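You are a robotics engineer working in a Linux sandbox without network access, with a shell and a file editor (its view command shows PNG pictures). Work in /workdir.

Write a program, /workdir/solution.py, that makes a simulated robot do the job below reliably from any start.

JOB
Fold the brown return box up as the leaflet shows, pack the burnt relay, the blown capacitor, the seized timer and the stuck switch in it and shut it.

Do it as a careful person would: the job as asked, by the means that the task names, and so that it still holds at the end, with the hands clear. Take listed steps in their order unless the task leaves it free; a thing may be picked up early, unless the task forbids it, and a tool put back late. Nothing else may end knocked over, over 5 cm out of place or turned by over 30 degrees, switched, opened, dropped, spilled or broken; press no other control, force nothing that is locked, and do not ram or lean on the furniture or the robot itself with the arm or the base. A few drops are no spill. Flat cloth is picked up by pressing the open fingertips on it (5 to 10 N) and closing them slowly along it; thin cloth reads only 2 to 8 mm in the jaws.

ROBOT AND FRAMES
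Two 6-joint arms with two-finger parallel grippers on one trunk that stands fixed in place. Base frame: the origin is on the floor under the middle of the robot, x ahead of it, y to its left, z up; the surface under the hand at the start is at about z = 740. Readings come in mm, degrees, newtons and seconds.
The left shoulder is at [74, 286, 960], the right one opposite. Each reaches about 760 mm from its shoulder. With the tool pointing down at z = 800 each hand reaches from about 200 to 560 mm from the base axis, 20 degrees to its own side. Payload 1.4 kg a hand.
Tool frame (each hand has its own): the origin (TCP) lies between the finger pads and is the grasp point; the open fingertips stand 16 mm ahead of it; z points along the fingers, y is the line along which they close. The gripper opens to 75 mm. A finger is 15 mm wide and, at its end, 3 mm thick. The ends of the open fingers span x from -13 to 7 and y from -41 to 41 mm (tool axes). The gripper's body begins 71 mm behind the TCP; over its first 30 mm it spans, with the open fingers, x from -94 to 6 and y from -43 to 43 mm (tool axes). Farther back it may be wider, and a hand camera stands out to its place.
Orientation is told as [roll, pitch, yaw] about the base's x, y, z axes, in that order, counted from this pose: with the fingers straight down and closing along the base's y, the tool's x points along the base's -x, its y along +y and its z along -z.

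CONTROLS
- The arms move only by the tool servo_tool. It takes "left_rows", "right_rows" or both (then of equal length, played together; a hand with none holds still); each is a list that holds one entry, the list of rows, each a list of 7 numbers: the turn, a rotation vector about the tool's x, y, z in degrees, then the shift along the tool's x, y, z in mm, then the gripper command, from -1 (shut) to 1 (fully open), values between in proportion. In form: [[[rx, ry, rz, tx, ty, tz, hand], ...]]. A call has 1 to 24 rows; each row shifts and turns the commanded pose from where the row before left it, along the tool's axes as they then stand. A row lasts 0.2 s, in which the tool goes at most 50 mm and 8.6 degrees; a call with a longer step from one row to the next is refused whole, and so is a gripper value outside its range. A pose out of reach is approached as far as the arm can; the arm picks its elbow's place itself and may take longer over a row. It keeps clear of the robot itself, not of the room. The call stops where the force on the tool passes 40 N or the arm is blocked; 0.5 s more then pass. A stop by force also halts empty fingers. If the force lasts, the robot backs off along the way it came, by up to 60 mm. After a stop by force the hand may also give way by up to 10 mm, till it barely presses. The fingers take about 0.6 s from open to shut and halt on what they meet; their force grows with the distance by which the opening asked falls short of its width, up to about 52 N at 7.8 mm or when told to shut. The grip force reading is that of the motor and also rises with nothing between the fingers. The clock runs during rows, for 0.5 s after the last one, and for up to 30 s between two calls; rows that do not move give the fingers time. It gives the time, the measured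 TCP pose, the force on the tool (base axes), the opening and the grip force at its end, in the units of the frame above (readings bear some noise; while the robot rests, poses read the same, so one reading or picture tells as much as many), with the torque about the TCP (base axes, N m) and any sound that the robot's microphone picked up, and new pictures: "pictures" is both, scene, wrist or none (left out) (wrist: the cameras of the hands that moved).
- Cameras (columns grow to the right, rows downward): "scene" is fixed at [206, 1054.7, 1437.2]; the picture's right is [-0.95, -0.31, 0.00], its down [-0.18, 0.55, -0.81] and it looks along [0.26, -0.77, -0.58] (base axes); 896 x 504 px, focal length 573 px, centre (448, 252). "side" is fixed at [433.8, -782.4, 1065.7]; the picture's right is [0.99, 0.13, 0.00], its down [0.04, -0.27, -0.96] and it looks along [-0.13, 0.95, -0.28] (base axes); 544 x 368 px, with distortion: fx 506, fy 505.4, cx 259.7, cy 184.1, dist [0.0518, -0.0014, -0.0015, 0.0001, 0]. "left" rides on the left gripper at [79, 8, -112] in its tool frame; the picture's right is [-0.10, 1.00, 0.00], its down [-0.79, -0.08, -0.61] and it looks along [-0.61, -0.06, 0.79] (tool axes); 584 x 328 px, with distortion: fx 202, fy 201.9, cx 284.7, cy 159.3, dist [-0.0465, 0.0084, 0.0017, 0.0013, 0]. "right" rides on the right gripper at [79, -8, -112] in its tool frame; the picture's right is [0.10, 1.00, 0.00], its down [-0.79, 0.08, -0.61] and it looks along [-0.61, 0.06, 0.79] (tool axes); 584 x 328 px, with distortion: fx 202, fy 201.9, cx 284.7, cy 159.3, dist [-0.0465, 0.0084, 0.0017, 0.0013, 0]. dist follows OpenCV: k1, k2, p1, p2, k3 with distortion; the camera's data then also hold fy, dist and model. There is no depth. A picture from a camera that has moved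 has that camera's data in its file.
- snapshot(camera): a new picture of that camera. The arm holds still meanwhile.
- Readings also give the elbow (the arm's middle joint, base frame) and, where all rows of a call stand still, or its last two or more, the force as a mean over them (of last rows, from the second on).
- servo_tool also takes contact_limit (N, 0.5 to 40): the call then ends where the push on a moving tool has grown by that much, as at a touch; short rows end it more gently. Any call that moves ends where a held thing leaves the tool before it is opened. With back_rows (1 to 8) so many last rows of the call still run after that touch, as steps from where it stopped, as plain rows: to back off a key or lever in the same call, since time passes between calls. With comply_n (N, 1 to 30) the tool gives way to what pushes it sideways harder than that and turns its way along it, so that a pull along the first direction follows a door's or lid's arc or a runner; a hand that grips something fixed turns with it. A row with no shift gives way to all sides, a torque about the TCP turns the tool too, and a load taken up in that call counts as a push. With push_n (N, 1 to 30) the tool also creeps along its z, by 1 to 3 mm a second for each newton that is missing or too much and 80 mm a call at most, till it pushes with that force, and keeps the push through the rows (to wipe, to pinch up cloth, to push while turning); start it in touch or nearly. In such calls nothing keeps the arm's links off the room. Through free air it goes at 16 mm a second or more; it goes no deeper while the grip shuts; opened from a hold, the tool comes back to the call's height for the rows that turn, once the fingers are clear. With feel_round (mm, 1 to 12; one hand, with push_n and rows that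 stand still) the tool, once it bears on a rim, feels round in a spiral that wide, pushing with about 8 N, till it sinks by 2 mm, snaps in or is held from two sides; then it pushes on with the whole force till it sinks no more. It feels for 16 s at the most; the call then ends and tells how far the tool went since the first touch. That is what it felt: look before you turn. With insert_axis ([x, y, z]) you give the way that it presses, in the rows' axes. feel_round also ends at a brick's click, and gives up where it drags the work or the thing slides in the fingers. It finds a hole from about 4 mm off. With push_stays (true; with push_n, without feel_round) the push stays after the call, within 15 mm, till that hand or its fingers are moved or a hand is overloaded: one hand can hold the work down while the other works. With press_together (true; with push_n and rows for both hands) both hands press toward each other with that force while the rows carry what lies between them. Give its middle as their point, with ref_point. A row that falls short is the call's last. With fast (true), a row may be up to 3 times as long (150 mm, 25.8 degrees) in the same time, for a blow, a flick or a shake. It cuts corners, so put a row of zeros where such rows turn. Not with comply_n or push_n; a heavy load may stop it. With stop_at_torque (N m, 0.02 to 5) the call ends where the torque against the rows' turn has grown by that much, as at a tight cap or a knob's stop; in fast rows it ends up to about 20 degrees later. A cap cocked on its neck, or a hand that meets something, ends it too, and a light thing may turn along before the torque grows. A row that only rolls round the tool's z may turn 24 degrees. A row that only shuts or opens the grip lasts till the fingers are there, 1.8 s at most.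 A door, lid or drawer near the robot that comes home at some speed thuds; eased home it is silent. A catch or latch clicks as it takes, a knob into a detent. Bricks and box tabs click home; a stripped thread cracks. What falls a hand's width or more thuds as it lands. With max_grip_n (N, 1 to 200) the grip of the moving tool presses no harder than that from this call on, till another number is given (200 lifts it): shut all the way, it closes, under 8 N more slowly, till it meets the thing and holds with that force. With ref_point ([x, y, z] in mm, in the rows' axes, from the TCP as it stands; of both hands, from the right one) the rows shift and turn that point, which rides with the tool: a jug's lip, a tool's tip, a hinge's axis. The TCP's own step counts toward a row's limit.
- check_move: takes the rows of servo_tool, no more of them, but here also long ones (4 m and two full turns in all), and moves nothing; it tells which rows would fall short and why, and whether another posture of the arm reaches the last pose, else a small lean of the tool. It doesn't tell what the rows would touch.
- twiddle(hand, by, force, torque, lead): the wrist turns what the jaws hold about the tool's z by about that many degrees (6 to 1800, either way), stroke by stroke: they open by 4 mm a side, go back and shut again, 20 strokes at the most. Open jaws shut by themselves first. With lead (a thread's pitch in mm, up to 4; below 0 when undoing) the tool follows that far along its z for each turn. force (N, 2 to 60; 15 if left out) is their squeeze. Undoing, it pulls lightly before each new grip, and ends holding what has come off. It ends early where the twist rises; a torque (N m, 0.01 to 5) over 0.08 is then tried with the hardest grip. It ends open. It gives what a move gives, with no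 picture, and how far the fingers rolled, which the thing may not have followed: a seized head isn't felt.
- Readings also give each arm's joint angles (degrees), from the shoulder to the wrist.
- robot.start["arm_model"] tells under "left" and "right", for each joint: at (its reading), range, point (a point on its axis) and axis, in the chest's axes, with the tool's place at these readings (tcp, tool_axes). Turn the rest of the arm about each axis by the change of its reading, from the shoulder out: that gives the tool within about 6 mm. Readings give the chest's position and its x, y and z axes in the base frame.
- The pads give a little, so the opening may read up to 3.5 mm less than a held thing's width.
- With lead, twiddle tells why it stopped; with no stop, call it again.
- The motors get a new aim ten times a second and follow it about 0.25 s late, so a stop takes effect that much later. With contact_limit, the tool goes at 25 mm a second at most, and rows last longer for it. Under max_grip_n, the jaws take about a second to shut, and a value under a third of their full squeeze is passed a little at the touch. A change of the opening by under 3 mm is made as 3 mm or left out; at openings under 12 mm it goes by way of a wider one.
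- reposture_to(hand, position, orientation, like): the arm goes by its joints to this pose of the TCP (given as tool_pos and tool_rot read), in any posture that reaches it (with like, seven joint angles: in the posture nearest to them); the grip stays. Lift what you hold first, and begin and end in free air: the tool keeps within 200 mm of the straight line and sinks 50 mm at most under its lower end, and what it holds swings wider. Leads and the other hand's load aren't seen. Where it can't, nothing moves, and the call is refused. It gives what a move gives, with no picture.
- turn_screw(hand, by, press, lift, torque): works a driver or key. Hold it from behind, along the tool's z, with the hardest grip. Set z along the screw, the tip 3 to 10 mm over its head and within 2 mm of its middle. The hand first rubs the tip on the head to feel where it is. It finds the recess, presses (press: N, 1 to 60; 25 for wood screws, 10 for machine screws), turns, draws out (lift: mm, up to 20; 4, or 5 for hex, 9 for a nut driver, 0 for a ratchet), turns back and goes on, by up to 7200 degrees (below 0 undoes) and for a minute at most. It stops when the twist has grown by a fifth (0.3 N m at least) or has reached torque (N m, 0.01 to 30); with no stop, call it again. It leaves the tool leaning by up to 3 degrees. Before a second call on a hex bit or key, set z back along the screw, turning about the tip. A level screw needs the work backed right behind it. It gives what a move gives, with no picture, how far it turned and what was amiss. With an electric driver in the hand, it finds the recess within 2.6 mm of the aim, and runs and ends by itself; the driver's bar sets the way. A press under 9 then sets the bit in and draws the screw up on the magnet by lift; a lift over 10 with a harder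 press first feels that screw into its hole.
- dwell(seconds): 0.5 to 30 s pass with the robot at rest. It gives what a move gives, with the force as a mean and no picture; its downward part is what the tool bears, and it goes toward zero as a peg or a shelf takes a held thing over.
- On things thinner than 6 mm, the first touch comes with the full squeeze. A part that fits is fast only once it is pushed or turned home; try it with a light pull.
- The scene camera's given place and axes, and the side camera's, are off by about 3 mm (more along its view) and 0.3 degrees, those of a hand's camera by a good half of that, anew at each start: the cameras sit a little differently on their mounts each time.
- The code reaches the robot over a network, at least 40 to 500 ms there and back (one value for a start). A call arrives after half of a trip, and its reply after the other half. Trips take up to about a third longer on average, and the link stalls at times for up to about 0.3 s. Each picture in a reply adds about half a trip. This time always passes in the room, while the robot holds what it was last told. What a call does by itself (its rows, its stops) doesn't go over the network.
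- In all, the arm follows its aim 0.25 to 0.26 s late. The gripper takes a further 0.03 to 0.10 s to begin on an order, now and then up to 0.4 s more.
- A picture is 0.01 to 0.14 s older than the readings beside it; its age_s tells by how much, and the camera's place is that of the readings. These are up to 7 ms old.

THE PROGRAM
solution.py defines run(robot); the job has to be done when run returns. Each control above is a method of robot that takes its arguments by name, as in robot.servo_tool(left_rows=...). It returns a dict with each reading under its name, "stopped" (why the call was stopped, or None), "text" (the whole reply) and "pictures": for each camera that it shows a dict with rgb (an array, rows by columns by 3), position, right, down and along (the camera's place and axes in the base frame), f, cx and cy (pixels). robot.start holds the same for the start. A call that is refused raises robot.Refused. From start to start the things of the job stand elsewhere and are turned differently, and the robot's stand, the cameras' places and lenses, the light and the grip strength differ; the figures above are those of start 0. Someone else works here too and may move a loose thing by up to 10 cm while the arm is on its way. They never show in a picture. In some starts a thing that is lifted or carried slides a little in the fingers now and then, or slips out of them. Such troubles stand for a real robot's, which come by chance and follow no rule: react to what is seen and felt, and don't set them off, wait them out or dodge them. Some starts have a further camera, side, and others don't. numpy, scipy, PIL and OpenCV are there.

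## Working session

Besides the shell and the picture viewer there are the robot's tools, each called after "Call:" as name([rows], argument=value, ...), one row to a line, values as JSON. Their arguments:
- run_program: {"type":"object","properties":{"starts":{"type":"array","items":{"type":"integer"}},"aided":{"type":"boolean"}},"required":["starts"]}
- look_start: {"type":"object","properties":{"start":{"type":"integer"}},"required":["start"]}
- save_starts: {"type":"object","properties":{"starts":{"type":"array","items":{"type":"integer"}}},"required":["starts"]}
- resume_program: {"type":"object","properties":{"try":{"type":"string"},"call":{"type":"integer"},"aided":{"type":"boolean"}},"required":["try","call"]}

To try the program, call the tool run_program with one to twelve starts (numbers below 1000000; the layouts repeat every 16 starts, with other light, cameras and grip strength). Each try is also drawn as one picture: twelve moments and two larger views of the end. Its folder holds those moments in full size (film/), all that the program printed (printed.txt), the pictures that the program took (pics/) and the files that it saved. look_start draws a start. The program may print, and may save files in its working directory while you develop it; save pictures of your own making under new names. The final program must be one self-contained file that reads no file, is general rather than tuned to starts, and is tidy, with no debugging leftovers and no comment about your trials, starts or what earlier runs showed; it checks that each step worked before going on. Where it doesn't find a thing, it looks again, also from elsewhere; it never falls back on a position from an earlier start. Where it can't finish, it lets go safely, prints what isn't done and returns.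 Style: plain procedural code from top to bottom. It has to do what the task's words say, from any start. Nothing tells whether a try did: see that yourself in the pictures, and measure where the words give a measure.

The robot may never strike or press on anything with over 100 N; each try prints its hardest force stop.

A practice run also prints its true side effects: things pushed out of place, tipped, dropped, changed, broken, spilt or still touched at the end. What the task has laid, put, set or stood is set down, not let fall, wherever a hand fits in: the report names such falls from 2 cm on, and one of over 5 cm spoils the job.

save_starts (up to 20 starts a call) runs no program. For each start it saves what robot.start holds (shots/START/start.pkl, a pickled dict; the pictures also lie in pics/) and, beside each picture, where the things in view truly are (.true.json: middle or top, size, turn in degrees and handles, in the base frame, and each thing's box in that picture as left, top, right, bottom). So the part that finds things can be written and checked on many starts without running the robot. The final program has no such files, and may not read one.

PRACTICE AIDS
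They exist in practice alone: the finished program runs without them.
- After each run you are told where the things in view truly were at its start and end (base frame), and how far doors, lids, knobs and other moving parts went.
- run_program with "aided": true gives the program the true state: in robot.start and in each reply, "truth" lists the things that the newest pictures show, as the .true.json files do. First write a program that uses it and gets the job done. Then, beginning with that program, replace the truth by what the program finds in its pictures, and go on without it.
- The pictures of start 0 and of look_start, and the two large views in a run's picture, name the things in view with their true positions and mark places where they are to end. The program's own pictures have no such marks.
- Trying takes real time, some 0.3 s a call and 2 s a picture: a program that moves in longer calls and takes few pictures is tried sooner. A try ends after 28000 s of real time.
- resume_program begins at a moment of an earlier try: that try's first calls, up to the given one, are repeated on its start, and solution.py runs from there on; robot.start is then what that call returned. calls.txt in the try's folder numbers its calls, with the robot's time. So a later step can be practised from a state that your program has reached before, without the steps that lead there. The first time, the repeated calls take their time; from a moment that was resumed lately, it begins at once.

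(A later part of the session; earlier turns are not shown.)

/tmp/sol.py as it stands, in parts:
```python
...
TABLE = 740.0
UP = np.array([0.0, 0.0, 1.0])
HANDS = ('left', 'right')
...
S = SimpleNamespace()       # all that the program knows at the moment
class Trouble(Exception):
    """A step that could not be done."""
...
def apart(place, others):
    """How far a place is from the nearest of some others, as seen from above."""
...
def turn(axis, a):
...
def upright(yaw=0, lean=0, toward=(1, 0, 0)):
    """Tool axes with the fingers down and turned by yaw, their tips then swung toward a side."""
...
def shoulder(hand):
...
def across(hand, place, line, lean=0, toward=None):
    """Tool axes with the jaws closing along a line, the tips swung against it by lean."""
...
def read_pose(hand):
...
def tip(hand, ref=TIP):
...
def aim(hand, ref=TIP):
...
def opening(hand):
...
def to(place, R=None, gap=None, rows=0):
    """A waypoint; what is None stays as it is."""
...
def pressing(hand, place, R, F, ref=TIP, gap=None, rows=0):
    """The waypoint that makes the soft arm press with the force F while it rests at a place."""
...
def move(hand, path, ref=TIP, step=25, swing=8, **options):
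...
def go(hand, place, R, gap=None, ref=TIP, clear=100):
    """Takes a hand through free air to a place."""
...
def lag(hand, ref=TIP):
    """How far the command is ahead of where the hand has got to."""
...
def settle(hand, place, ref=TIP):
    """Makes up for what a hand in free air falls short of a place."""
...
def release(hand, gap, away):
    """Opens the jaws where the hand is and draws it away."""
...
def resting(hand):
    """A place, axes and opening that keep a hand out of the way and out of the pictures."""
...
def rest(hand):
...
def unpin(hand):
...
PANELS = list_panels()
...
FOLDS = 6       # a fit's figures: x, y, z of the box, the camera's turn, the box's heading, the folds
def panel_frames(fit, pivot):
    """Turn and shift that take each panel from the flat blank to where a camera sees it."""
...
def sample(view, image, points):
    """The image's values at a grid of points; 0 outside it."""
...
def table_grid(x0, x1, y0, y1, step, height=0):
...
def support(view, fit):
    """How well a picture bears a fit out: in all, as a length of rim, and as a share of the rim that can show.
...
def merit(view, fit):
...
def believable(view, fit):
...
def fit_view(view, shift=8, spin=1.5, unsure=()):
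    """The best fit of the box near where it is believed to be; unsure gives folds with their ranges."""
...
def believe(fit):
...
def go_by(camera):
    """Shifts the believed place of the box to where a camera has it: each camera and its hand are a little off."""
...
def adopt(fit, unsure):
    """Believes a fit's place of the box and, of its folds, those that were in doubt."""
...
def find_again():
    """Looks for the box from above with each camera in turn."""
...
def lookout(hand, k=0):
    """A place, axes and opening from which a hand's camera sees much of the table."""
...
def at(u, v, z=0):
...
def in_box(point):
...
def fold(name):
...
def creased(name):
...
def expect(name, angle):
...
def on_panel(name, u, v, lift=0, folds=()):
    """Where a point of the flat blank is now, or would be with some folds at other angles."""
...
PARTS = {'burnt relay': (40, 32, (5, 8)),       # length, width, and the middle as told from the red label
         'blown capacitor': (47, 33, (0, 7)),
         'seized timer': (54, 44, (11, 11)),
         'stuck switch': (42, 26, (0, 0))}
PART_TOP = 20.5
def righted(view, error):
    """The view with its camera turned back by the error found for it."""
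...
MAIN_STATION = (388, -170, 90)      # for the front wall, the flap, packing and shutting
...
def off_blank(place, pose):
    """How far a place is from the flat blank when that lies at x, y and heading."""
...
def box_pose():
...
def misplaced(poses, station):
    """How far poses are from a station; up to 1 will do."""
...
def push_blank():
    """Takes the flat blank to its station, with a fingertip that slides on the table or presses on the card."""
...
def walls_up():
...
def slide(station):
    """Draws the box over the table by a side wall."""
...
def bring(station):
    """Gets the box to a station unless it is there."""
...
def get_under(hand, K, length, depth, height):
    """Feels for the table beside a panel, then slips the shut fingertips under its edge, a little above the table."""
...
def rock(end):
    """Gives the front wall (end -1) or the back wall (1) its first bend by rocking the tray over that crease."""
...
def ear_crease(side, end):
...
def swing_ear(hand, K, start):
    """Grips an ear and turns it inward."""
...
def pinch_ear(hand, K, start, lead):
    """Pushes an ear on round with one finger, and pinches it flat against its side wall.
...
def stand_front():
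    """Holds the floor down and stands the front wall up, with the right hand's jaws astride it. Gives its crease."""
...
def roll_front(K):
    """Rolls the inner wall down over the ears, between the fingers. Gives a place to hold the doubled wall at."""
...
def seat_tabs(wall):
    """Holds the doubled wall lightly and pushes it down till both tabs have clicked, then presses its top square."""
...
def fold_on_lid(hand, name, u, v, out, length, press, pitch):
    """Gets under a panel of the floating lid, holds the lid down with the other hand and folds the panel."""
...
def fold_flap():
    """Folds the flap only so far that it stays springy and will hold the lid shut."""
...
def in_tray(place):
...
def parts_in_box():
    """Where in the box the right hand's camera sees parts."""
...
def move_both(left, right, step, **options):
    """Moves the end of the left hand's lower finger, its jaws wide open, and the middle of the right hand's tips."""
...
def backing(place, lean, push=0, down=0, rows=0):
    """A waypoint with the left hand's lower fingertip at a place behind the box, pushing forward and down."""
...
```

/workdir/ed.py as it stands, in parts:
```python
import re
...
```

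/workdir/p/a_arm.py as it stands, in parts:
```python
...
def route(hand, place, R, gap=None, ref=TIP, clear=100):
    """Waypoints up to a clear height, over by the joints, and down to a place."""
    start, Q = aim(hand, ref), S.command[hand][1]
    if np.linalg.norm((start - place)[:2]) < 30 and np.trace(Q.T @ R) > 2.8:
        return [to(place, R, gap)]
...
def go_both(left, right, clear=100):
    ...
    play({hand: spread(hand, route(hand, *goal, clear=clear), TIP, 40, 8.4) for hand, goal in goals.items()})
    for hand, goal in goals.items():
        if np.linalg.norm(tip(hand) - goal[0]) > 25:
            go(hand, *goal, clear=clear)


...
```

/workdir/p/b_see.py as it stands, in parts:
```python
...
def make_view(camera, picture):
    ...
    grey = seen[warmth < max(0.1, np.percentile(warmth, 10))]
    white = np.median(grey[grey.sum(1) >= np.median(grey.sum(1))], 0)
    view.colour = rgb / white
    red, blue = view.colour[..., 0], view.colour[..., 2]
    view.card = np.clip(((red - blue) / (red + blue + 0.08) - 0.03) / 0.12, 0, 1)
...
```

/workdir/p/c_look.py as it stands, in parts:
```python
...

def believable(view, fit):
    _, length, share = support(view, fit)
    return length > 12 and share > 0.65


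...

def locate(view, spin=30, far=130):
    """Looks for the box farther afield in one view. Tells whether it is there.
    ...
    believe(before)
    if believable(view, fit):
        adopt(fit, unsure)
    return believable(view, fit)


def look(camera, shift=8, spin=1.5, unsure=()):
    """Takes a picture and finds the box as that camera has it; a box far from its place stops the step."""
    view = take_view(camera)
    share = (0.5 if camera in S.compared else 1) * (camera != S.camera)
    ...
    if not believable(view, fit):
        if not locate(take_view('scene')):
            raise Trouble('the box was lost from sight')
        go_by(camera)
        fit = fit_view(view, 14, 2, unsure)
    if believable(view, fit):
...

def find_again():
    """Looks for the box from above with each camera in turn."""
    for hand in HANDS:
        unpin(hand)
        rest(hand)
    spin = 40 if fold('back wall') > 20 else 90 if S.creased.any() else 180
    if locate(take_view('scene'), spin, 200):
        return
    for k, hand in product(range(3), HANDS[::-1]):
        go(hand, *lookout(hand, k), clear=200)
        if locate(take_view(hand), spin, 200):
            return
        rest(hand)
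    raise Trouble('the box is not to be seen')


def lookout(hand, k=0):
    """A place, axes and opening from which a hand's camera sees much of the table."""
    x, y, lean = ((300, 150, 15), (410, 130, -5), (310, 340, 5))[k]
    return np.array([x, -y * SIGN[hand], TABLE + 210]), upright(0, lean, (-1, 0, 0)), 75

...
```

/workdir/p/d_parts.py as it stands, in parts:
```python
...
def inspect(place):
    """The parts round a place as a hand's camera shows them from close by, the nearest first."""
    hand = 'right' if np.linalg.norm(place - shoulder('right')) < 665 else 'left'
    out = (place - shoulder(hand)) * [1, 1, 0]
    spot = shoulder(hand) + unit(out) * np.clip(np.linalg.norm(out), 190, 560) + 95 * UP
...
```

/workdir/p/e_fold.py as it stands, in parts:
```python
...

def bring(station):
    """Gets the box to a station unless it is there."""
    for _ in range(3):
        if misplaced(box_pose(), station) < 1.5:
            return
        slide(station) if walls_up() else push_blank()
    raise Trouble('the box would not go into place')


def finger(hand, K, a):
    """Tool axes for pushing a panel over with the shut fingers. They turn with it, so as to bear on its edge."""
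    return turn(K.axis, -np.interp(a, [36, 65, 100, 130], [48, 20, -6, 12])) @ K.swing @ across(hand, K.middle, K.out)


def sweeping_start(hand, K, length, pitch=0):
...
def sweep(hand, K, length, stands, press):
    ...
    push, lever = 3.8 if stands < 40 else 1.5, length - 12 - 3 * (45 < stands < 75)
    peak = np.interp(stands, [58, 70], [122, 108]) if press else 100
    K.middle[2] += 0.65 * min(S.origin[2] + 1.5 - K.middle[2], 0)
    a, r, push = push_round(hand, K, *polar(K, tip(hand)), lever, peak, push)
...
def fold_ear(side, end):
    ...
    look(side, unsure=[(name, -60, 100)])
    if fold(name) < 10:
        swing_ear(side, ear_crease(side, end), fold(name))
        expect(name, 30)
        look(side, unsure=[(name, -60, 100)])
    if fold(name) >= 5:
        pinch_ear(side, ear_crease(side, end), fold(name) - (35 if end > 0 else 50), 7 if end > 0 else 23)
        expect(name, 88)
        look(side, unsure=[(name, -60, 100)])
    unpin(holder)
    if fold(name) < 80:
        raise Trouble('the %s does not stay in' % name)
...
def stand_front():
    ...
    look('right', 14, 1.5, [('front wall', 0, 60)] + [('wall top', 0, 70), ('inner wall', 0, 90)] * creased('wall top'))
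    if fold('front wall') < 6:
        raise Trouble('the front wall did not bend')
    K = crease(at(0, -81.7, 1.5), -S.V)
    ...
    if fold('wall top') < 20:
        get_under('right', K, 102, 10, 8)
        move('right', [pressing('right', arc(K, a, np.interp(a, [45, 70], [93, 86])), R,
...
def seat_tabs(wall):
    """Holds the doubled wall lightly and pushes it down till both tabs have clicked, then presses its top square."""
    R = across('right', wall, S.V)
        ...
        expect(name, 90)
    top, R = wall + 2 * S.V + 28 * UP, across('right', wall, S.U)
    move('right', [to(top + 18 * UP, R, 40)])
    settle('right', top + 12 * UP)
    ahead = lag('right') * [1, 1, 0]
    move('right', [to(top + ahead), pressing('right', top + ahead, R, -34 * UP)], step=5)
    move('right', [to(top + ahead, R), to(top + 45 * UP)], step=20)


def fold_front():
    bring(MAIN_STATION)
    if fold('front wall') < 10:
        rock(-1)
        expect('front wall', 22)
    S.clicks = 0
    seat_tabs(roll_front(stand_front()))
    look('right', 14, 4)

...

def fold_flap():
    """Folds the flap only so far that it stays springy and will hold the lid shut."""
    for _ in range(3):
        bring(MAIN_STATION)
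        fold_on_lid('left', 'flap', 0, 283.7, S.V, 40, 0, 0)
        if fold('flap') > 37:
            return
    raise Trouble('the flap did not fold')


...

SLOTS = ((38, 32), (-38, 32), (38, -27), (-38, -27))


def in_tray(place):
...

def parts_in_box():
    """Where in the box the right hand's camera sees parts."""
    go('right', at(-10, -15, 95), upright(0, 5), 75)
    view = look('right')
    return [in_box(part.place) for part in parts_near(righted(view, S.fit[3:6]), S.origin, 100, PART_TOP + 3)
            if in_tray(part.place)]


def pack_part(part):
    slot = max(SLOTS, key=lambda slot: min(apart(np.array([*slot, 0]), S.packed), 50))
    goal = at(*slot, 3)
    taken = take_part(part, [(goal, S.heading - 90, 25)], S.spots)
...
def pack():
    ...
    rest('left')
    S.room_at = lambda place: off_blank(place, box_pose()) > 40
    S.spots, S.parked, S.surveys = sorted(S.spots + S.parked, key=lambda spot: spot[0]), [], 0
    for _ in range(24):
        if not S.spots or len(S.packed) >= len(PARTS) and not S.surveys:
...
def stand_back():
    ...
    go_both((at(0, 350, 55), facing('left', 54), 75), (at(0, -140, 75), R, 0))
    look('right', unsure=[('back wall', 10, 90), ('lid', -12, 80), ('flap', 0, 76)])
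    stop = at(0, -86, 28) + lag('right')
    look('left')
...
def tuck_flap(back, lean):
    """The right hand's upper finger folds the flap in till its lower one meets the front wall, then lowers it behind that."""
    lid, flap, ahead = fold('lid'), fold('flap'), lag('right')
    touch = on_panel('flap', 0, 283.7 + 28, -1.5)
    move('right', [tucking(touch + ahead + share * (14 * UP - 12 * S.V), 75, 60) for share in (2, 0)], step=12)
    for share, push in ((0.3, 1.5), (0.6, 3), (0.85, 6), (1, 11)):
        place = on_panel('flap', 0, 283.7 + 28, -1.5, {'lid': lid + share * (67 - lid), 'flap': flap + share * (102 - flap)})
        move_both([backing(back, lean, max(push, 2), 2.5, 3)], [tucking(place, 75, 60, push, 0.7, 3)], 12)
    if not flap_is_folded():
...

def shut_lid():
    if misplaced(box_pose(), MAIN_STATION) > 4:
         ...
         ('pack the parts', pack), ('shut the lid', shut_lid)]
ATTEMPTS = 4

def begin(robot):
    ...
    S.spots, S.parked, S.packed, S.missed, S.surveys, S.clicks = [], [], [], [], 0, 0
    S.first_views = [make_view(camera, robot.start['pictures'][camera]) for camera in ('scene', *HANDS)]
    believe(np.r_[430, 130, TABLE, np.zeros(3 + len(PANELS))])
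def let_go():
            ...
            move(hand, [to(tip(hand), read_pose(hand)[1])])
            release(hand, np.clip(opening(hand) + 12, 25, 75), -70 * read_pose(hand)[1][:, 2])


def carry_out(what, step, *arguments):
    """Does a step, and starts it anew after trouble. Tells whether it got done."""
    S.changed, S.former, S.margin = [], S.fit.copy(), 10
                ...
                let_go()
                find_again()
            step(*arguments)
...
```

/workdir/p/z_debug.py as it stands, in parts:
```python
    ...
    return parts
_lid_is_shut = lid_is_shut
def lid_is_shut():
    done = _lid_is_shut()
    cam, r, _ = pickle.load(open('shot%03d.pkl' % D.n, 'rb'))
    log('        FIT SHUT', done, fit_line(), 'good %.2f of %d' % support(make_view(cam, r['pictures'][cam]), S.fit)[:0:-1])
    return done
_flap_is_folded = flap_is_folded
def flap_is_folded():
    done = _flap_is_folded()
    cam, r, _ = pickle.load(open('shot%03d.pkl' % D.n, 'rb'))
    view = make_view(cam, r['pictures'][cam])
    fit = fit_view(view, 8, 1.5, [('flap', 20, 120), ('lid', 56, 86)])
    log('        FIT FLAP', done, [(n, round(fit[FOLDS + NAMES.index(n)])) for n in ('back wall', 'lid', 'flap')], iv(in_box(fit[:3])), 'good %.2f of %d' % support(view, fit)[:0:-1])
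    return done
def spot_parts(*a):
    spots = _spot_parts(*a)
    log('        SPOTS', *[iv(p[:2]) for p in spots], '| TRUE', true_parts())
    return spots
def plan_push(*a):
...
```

View /workdir/v/t45.png

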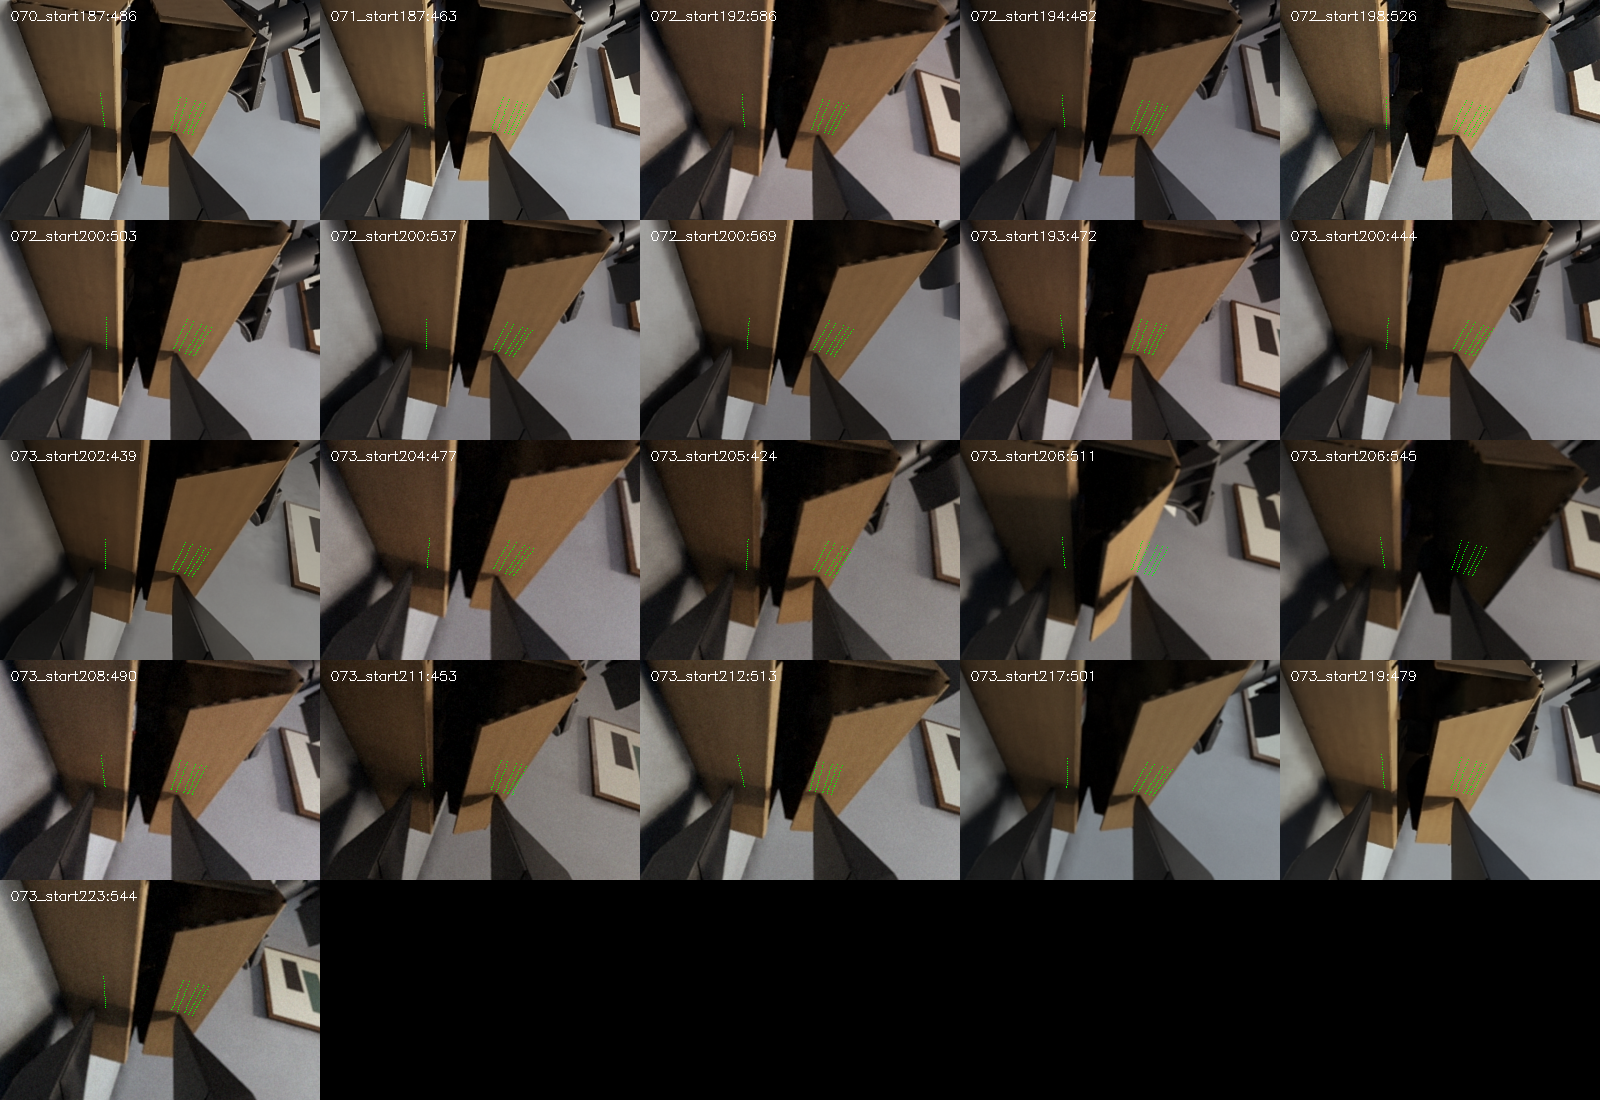

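```bash
cd /workdir; cp -r p p_bak_1500; cat > e1.py <<'E'
from ed import *
# --- steady white per camera
sub('b_see','''    white = np.median(grey[grey.sum(1) >= np.median(grey.sum(1))], 0)
    view.colour = rgb / white
''','''    S.whites[camera].append(np.median(grey[grey.sum(1) >= np.median(grey.sum(1))], 0))
    view.colour = rgb / np.median(S.whites[camera], 0)
''')
sub('e_fold',"""    S.first_views = [""","""    S.whites = {camera: [] for camera in S.offset}
    S.first_views = [""")
# --- search in nine parts
fn('c_look','search','''def shadow_pattern(view, fit, cell, half):
    """A map round the box of the ground that it hides from a camera (1), and of a rim round that (-1)."""
    shape = np.zeros((2 * half + 1, 2 * half + 1), np.uint8)
    for panel, R, t in zip(PANELS, *panel_frames(fit, view.pivot)):
        rays = np.array(panel[4], float) @ R[:, :2].T + t - view.position
        shadow = view.position + rays * ((TABLE - view.position[2]) / np.minimum(rays[:, 2:], -20))
        cv2.fillConvexPoly(shape, np.round((shadow - fit[:3])[:, 1::-1] / cell + half).astype(np.int32), 1)
    return (2.0 * shape - cv2.dilate(shape, np.ones((9, 9)))).astype(np.float32)


def search(view, fit, spin, far):
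    """Fits, within spin and far of the one given, whose shadows on the table cover most card and least else.

    The shadow of a tall box changes its shape from place to place, so the ground is gone over in parts."""
    cell, half, parts = 5, 76, 3 if fold('back wall') > 20 else 1
    near, found = cell * (far // cell // parts + 1), {}
    for shift in product(near * np.arange(1 - parts, parts, 2), repeat=2):
        x, y = fit[:2] + shift - near - cell * half
        size = 2 * (near + cell * half) + 1
        evidence = sample(view, (2 * view.card - 1) * view.free, table_grid(x, x + size, y, y + size, cell))
        for change in np.arange(-spin, spin + 1, 5):
            trial = np.r_[fit[:2] + shift, fit[2:FOLDS], fit[FOLDS] + change, fit[FOLDS + 1:]]
            scores = cv2.matchTemplate(evidence, shadow_pattern(view, trial, cell, half), cv2.TM_CCORR)
            _, score, _, (j, i) = cv2.minMaxLoc(scores)
            trial[:2] += np.array([i, j]) * cell - near
            found[score] = trial
    return [found[score] for score in sorted(found)[-5:]]
''')
sub('c_look','''def believable(view, fit):
    _, length, share = support(view, fit)
    return length > 12 and share > 0.65
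''','''def believable(view, fit, least=0.65):
    _, length, share = support(view, fit)
    return length > 12 and share > least
''')
sub('c_look','def locate(view, spin=30, far=130):','def locate(view, spin=30, far=130, least=0.65):')
sub('c_look','''    if believable(view, fit):
        adopt(fit, unsure)
    return believable(view, fit)
''','''    if believable(view, fit, least):
        adopt(fit, unsure)
    return believable(view, fit, least)
''')
sub('c_look','''    if believable(view, fit):
        adopt(fit, unsure)
    elif unsure or apart(S.origin, [before[:3]]) > 30:
        raise Trouble('the box is not as it should be')
    else:
        believe(before)
''','''    if believable(view, fit):
        adopt(fit, unsure)
    else:
        astray = apart(S.origin, [before[:3]]) > 30
        believe(before)
        if unsure or astray:
            raise Trouble('the box is not as it should be')
''')
sub('c_look','''        if not locate(take_view('scene')):
            raise Trouble('the box was lost from sight')
        go_by(camera)
''','''        found = locate(take_view('scene'))
        go_by(camera)
        if not found:
            raise Trouble('the box was lost from sight')
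''')
fn('c_look','find_again','''def find_again():
    """Looks for the box from above with each camera in turn. The scene camera shows a raised lid poorly."""
    for hand in HANDS:
        unpin(hand)
        rest(hand)
    tall = fold('back wall') > 20
    spin = 40 if tall else 90 if S.creased.any() else 180
    cameras = [(hand, k) for k in range(3) for hand in HANDS[::-1]]
    cameras.insert(3 * tall, ('scene', 0))
    for least, (camera, k) in product((0.8, 0.65), cameras):
        if camera in HANDS:
            place, R, gap = lookout(camera, k)
            go(camera, place + 30 * tall * UP, R, gap, clear=200)
        view = take_view(camera)
        if camera in HANDS:
            go(camera, *resting(camera), clear=200)
        if locate(view, spin, 200, least - 0.1 * (camera == 'scene' and not tall)):
            return
    raise Trouble('the box is not to be seen')
''')
# --- motion
sub('a_arm','''    for hand, goal in goals.items():
        if np.linalg.norm(tip(hand) - goal[0]) > 25:
            go(hand, *goal, clear=clear)
''','''    for hand in sorted(HANDS, key=lambda hand: hand + ' hand out of reach' in S.reply['text']):
        if np.linalg.norm(tip(hand) - goals[hand][0]) > 25:
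            go(hand, *goals[hand], clear=clear)
''')
sub('a_arm','''    start, Q = aim(hand, ref), S.command[hand][1]
''','''    start, Q, clear = aim(hand, ref), S.command[hand][1], max(clear, S.headroom[hand])
''')
sub('e_fold',"""    S.whites = {camera: [] for camera in S.offset}
""","""    S.whites, S.headroom = {camera: [] for camera in S.offset}, dict.fromkeys(HANDS, 0)
""")
sub('d_parts',"""    hand = 'right' if np.linalg.norm(place - shoulder('right')) < 665 else 'left'
""","""    hand = 'right' if apart(place, [shoulder('right')]) < max(665, apart(place, [shoulder('left')])) else 'left'
""")
# --- stations
fn('e_fold','bring','''def bring(station):
    """Gets the box to a station unless it is there; after trouble, more exactly."""
    for enough in (0.9 if S.attempt and walls_up() else 1.5, 1.5, 1.5):
        if misplaced(box_pose(), station) < enough:
            return
        slide(station) if walls_up() else push_blank()
    raise Trouble('the box would not go into place')
''')
# --- ears
sub('e_fold','''    if fold(name) < 10:
        swing_ear(side, ear_crease(side, end), fold(name))
        expect(name, 30)
        look(side, unsure=[(name, -60, 100)])
    if fold(name) >= 5:
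        pinch_ear(side, ear_crease(side, end), fold(name) - (35 if end > 0 else 50), 7 if end > 0 else 23)
        expect(name, 88)
        look(side, unsure=[(name, -60, 100)])
    unpin(holder)
''','''    for _ in range(3):
        if fold(name) < 10:
            swing_ear(side, ear_crease(side, end), np.interp(fold(name), [-50, -40, 10], [-48, -40, -15]))
            expect(name, 30)
        elif fold(name) < 80:
            pinch_ear(side, ear_crease(side, end), fold(name) - (35 if end > 0 else 50), 7 if end > 0 else 23)
            expect(name, 88)
        else:
            break
        look(side, unsure=[(name, -60, 100)])
    unpin(holder)
''')
# --- front wall
sub('e_fold',"""    if fold('front wall') < 6:
""","""    if fold('front wall') < (6 if S.attempt else 12):
""")
sub('e_fold',"""    if fold('front wall') < 10:
        rock(-1)""","""    if fold('front wall') < 12:
        rock(-1)""")
sub('e_fold',"get_under('right', K, 102, 10, 8)","get_under('right', K, 102, 10, np.interp(fold('front wall'), [10, 20], [9, 12]))")
sub('e_fold','''then presses its top square."""''','''."""''')
sub('e_fold','''till both tabs have clicked, ."""''','''till both tabs have clicked."""''')
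sub('e_fold','''    top, R = wall + 2 * S.V + 28 * UP, across('right', wall, S.U)
    move('right', [to(top + 18 * UP, R, 40)])
    settle('right', top + 12 * UP)
    ahead = lag('right') * [1, 1, 0]
    move('right', [to(top + ahead), pressing('right', top + ahead, R, -34 * UP)], step=5)
    move('right', [to(top + ahead, R), to(top + 45 * UP)], step=20)
''','''

def square_top(wall):
    """Presses the top of the doubled wall square. It is narrow, and the fingertips may slide off it."""
    for aside in (2, -2, 6):
        top, R = wall + aside * S.V + 28 * UP, across('right', wall, S.U)
        move('right', [to(top + 18 * UP, R, 40)])
        settle('right', top + 12 * UP)
        ahead = lag('right') * [1, 1, 0]
        move('right', [to(top + ahead), pressing('right', top + ahead, R, -34 * UP)], step=5)
        borne = tip('right')[2] > wall[2]
        move('right', [to(top + ahead + 10 * (not borne) * UP, R), to(top + 45 * UP)], step=20)
        if borne:
            return
''')
sub('e_fold','''    seat_tabs(roll_front(stand_front()))
''','''    wall = roll_front(stand_front())
    seat_tabs(wall)
    square_top(wall)
''')
# --- flap
sub('e_fold',"if press else 100\n","if press else np.interp(stands, [20, 35, 49], [103, 122, 115])\n")
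fn('e_fold','fold_flap','''def fold_flap():
    """Folds the flap only so far that it stays springy and will hold the lid shut."""
    for enough in (48, 44, 37):
        bring(MAIN_STATION)
        fold_on_lid('left', 'flap', 0, 283.7, S.V, 40, 0, 0)
        if fold('flap') > enough:
            return
    raise Trouble('the flap did not fold')
''')
# --- pack
fn('e_fold','parts_in_box','''def parts_in_box():
    """Where in the box the right hand's camera sees parts, from the place that shows most of them."""
    most = []
    for u, v, z, yaw in ((-10, -15, 95, 0), (20, -35, 110, 25), (-40, 10, 105, -20)):
        if len(most) < len(PARTS):
            go('right', at(u, v, z), upright(yaw, 5), 75)
            view = look('right')
            seen = parts_near(righted(view, S.fit[3:6]), S.origin, 100, PART_TOP + 3)
            most = max(most, [in_box(part.place) for part in seen if in_tray(part.place)], key=len)
    return most
''')
sub('e_fold','''    S.room_at = lambda place: off_blank(place, box_pose()) > 40
    S.spots, S.parked, S.surveys = sorted(S.spots + S.parked, key=lambda spot: spot[0]), [], 0
''','''    S.headroom['left'] = 190
    S.spots, S.parked, S.surveys = sorted(S.parked or S.spots, key=lambda spot: spot[0]), [], 0
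''')
# --- shut
sub('e_fold','''    look('right', unsure=[('back wall', 10, 90), ('lid', -12, 80), ('flap', 0, 76)])
''','''    look('right', unsure=[('back wall', 10, 90), ('lid', -12, 80)] + [('flap', 0, 76)] * bool(S.attempt))
''')
fn('e_fold','tip_lid','''def lid_tilt():
    """How far the lid leans over the tray from upright."""
    return fold('back wall') + fold('lid') - 90


def tip_lid(back, lean, flap_unsure):
    """Leans the left hand till its upper finger holds the lid at the angle for tucking the flap. Gives that lean."""
    R = across('right', S.origin, -S.V, 65)
    for _ in range(5):
        move_both([backing(back, lean, 1.5, 2.5, 3)], [to(at(-30, -140, 70), turn(R[:, 1], -10) @ R, 75)], 25)
        expect('back wall', 89)
        expect('lid', 66)
        look('right', unsure=[('lid', 38, 84), ('back wall', 82, 90)] + [('flap', 0, 76)] * flap_unsure)
        if abs(lid_tilt() - 65) < 4:
            return lean
        lean += np.clip(lid_tilt() - 65, -9, 9)
    raise Trouble('the lid would not lean over')
''')
sub('e_fold','''    lid, flap, ahead = fold('lid'), fold('flap'), lag('right')
''','''    lid, ahead = lid_tilt(), lag('right')
''')
sub('e_fold','''        place = on_panel('flap', 0, 283.7 + 28, -1.5, {'lid': lid + share * (67 - lid), 'flap': flap + share * (102 - flap)})
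''','''        folds = {name: fold(name) + share * (end - fold(name)) for name, end in zip(LID_FOLDS, (90, 67, 102))}
        place = on_panel('flap', 0, 283.7 + 28, -1.5, folds)
''')
sub('e_fold','''SLOTS = ((38, 32), (-38, 32), (38, -27), (-38, -27))
''','''SLOTS = ((38, 32), (-38, 32), (38, -27), (-38, -27))
LID_FOLDS = ('back wall', 'lid', 'flap')
''')
fn('e_fold','flap_is_folded','''def flap_is_folded():
    """Whether the flap's outer face shows just above the upper finger, which may slide over it or into the dark below."""
    view = take_view('right')
    nearer = S.U * np.sign(S.U @ (view.position - tip('right')))
    strip = finger_end('right', S.V) + 5 * UP + np.outer(np.arange(12, 42, 2), nearer)
    return np.median(sample(view, view.card * (view.colour.mean(2) > 0.2), strip[None])) > 0.6
''')
fn('e_fold','lid_is_shut','''def lid_is_shut():
    """Whether a picture from the front shows the lid shut rather than in one of the ways that it springs open."""
    go('right', *tucking(at(0, -190, 120), 55, 75)[:3], clear=0)
    go_by('right')
    view, before, fits = take_view('right'), S.fit.copy(), []
    unsure = [(name, 0, 0) for name in LID_FOLDS]
    for angles in ((90, 90, 90), (88, 64, 30), (65, 54, 50), (52, 53, 55), (50, 42, 55), (52, 50, 12)):
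        for name, angle in zip(LID_FOLDS, angles):
            expect(name, angle)
        unsure = [(name, fold(name) - 10, fold(name) + 4) for name in ('lid', 'back wall', 'flap')]
        fits.append(fit_view(view, 14, 4, unsure))
    believe(before)
    fit = max(fits, key=lambda fit: merit(view, fit))
    if believable(view, fit, 0.75):
        adopt(fit, unsure)
    return believable(view, fit, 0.75) and lid_tilt() > 82
'''.replace("    unsure = [(name, 0, 0) for name in LID_FOLDS]\n",""))
fn('e_fold','shut_lid','''def press_rim():
    """Presses the lid home at its front rim, while the left hand lets go of it."""
    R, rim = across('right', at(0, -65), S.V), at(0, -65, 52)
    go('right', rim + 45 * UP, R, 24, clear=0)
    ahead = lag('right') * [1, 1, 0]
    move('right', [to(rim + ahead), pressing('right', rim + ahead, R, -10 * UP)], step=8)
    back = finger_end('left', S.V)
    move_both([backing(back + 5 * S.V + 5 * UP, 20), backing(back + 40 * S.V + 70 * UP, 30)], [to(None)], 15)
    move('right', [to(rim + ahead, R), to(rim + 20 * UP, rows=3), to(rim + 60 * UP - 30 * S.V)], step=15)
    rest('left')


def shut_lid():
    S.headroom['left'] = 0
    if S.attempt and misplaced(box_pose(), MAIN_STATION) < 4 and lid_is_shut():
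        return
    if misplaced(box_pose(), MAIN_STATION) > (2 if S.attempt else 4):
        bring(MAIN_STATION)
    back = stand_back()
    lean = tip_lid(back, 41, bool(S.attempt))
    for least in (52 if S.attempt else 45, 40):
        if fold('flap') < least:
            curl_flap(back, lean)
            lean = tip_lid(back, lean, True)
    tuck_flap(back, lean)
    press_rim()
    if not lid_is_shut():
        raise Trouble('the lid does not stay shut')
''')
sub('e_fold','''            release(hand, np.clip(opening(hand) + 12, 25, 75), -70 * read_pose(hand)[1][:, 2])
''','''            release(hand, np.clip(opening(hand) + 12, 25, 75), -70 * read_pose(hand)[1][:, 2])
    if fold('back wall') > 80 and fold('lid') < 80:     # the lid springs open
        expect('back wall', 51)
        expect('lid', 45)
''')
sub('e_fold','ATTEMPTS = 4','ATTEMPTS = 5')
E
python3 e1.py && sed -n '/^_flap_is_folded/,/^def spot_parts/p' p/z_debug.py; cat mock2.py | head -70; grep -n "room_at" p/*.py
```

```text
_flap_is_folded = flap_is_folded
def flap_is_folded():
    done = _flap_is_folded()
    cam, r, _ = pickle.load(open('shot%03d.pkl' % D.n, 'rb'))
    view = make_view(cam, r['pictures'][cam])
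    fit = fit_view(view, 8, 1.5, [('flap', 20, 120), ('lid', 56, 86)])
    log('        FIT FLAP', done, [(n, round(fit[FOLDS + NAMES.index(n)])) for n in ('back wall', 'lid', 'flap')], iv(in_box(fit[:3])), 'good %.2f of %d' % support(view, fit)[:0:-1])
    return done
def spot_parts(*a):
import sys, os, json, pickle, types, time, numpy as np
from scipy.spatial.transform import Rotation as Rot
d='/tmp/mock/'+sys.argv[1]; os.makedirs(d,exist_ok=True); os.chdir(d); open('log.txt','w')
M=types.ModuleType('M'); exec(compile(open('/tmp/sol.py').read(),'/tmp/sol.py','exec'),M.__dict__); S=M.S
L=int(sys.argv[1]); soft=len(sys.argv)>2 and sys.argv[2]=='soft'
if not soft: M.STIFFNESS=M.STIFFNESS*1000
st=pickle.load(open(f'/workdir/shots/{L}/start.pkl','rb'))
things={}
import glob
for f in glob.glob(f'/workdir/shots/{L}/pics/*.true.json'):
    for t in json.load(open(f))['things']: things[t['name']]=t
box=things['brown return box']; BOX=np.array([*box['centre'][:2],box['yaw']+90.])
parts={n:[np.array([*things[n]['centre'][:2],740.]),things[n]['yaw']] for n in M.PARTS if n in things}
for a in sys.argv[3:]:
    k,x,y,w=a.split(','); parts[list(parts)[int(k)]]=[np.array([float(x),float(y),740.]),float(w)]
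class Refused(Exception): pass
class Mock:
    Refused=Refused
    def __init__(s):
        s._n=0; s.t=0; S.reply=st; s.q={h:M.joints(h) for h in M.HANDS}; s.P={h:M.read_pose(h) for h in M.HANDS}; s.g={h:75 for h in M.HANDS}; s.start=st; s.held=None; s.pics=0; s.w={}
    def reply(s,text='time_s'):
        r={'time_s':round(s.t,1),'stopped':None,'text':text,'pictures':{}}
        for h in M.HANDS:
            p,R=s.P[h]; r[h+'_tool_pos']=p; r[h+'_tool_rot']=Rot.from_matrix(R@M.DOWN.T).as_euler('xyz',degrees=True); r[h+'_force']=[0,0,0]; r[h+'_opening']=max(s.g[h],s.w.get(h,0))
            r[h+'_joint angles']=np.insert(s.q[h],2,0)
        return r
    def dwell(s,seconds): s.t+=seconds; return s.reply()
    def snapshot(s,camera): s._n+=1; s.t+=0.5; s.pics+=1; return s.reply()
    def servo_tool(s,**a):
        import traceback; names=[f.name for f in traceback.extract_stack()]; s._n+=1
        for h in M.HANDS:
            bad=[]
            for row in a.get(h+'_rows',[[]])[0]:
                assert np.linalg.norm(row[:3])<8.6 and np.linalg.norm(row[3:6])<50, (row,names)
                p,R=s.P[h]; s.P[h]=(p+R@np.array(row[3:6]),R@Rot.from_rotvec(np.radians(row[:3])).as_matrix()); s.g[h]=(row[6]+1)*37.5
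                q,e=M.converge(h,*s.P[h],s.q[h]); s.q[h]=q
                x,y,z=(s.P[h][0]+M.BALLS[:,:3]@s.P[h][1].T).T
                body=min(*(np.hypot(np.maximum(x-120,0),np.maximum(z-848,0))-M.BALLS[:,3]),np.hypot(x[3]-85,y[3]-M.shoulder(h)[1])-35)
                x,y,z=(S.board[:,None]-M.arm_pose(h,q)[2][3:]).T; board=np.hypot(np.maximum(x*0.866-z*0.5,0),np.maximum(y,0)).min()
                if e>1 or q[2]<33 or body<5 or board<60: bad.append((round(e+max(5-body,0)+max(60-board,0)),'e%.0f body%.0f board%.0f'%(e,body,board),q.round(),s.P[h][0].round()))
                if s.held and s.held[0]==h: parts[s.held[1]]=[(s.P[h][0]+s.P[h][1]@M.GRASP)*[1,1,0]+[0,0,740],M.heading(s.P[h][1][:,1])+s.held[2]]
            if bad: print('   MOCK',s._n,names[-7:-2],h,len(bad),max(bad,key=lambda b:b[0]))
            if h+'_rows' in a:
                if 'grip' in names:
                    s.w[h]=30 if 'take_part' in names else 9 if 'fold_front' in names and 'rock' not in names and 'slide' not in names else 2.2
                    if 'take_part' in names:
                        n=min(parts,key=lambda n:np.linalg.norm(parts[n][0]-s.P[h][0])); s.held=(h,n,parts[n][1]-M.heading(s.P[h][1][:,1]))
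                if 'draw_into_reach' in names and 'go' not in names and 'rest' not in names:
                    n=sys._getframe(4).f_locals['part'].name; parts[n][0]=(s.P[h][0]+s.P[h][1]@M.TIP)*[1,1,0]+[0,0,740]; print('drawn',n,parts[n][0])
                if 'release' in names: s.w[h]=0; s.held=None
        s.t+=0.8+0.2*len(a.get('left_rows',a.get('right_rows'))[0]); return s.reply('click, click' if 'seat_tabs' in names else 'time_s')
R=Mock()
def take_view(c): S.robot.snapshot(camera=c); return None
M.take_view=take_view; M.make_view=lambda *a:None; M.upright_view=lambda v:v; M.righted=lambda v,e:v
def look(c,*a,**k): take_view(c)
M.look=look; M.flap_is_folded=lambda:True
M.lid_is_shut=lambda:M.move('right',[M.tucking(M.at(0,-190,120),55,75)])
first=[1]
def locate(view,*a):
    f=S.fit.copy()
    if first: f[[0,1,6]]=BOX; first.pop()
    M.believe(f); return True
M.locate=locate
M.spot_parts=lambda v,e:[p[0].copy() for p in parts.values()]
M.parts_near=lambda v,place,far=130,h=0:sorted([types.SimpleNamespace(name=n,place=p[0].copy(),yaw=p[1],size=M.PARTS[n][:2]) for n,p in parts.items() if np.abs(p[0]-place)[:2].max()<far],key=lambda p:np.linalg.norm(p.place-place))
print('layout',L,BOX,len(parts))
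M.run(R); print('time',R.t,'calls',R._n,'pics',R.pics, 'pushes',open('log.txt').read().count('PUSH'))
p/d_parts.py:85:        S.room_at(part.place + k * pull) and apart(part.place + k * pull, others) > 55 for k in (0.5, 1))]
p/d_parts.py:103:              if apart(place, others + [part.place]) > 75 and S.room_at(place)]
p/d_parts.py:156:    S.room_at = lambda place: off_blank(place, box_pose()) > 40
p/d_parts.py:172:        free = [place for place in PARKING if apart(place, others) > 58 and S.room_at(place)]
p/z_debug.py:60:    return pickle.loads(pickle.dumps({k: v for k, v in vars(S).items() if k not in ('robot', 'reply', 'room_at', 'first_views')}))
p/z_debug.py:130:        S.room_at = lambda place: True
```

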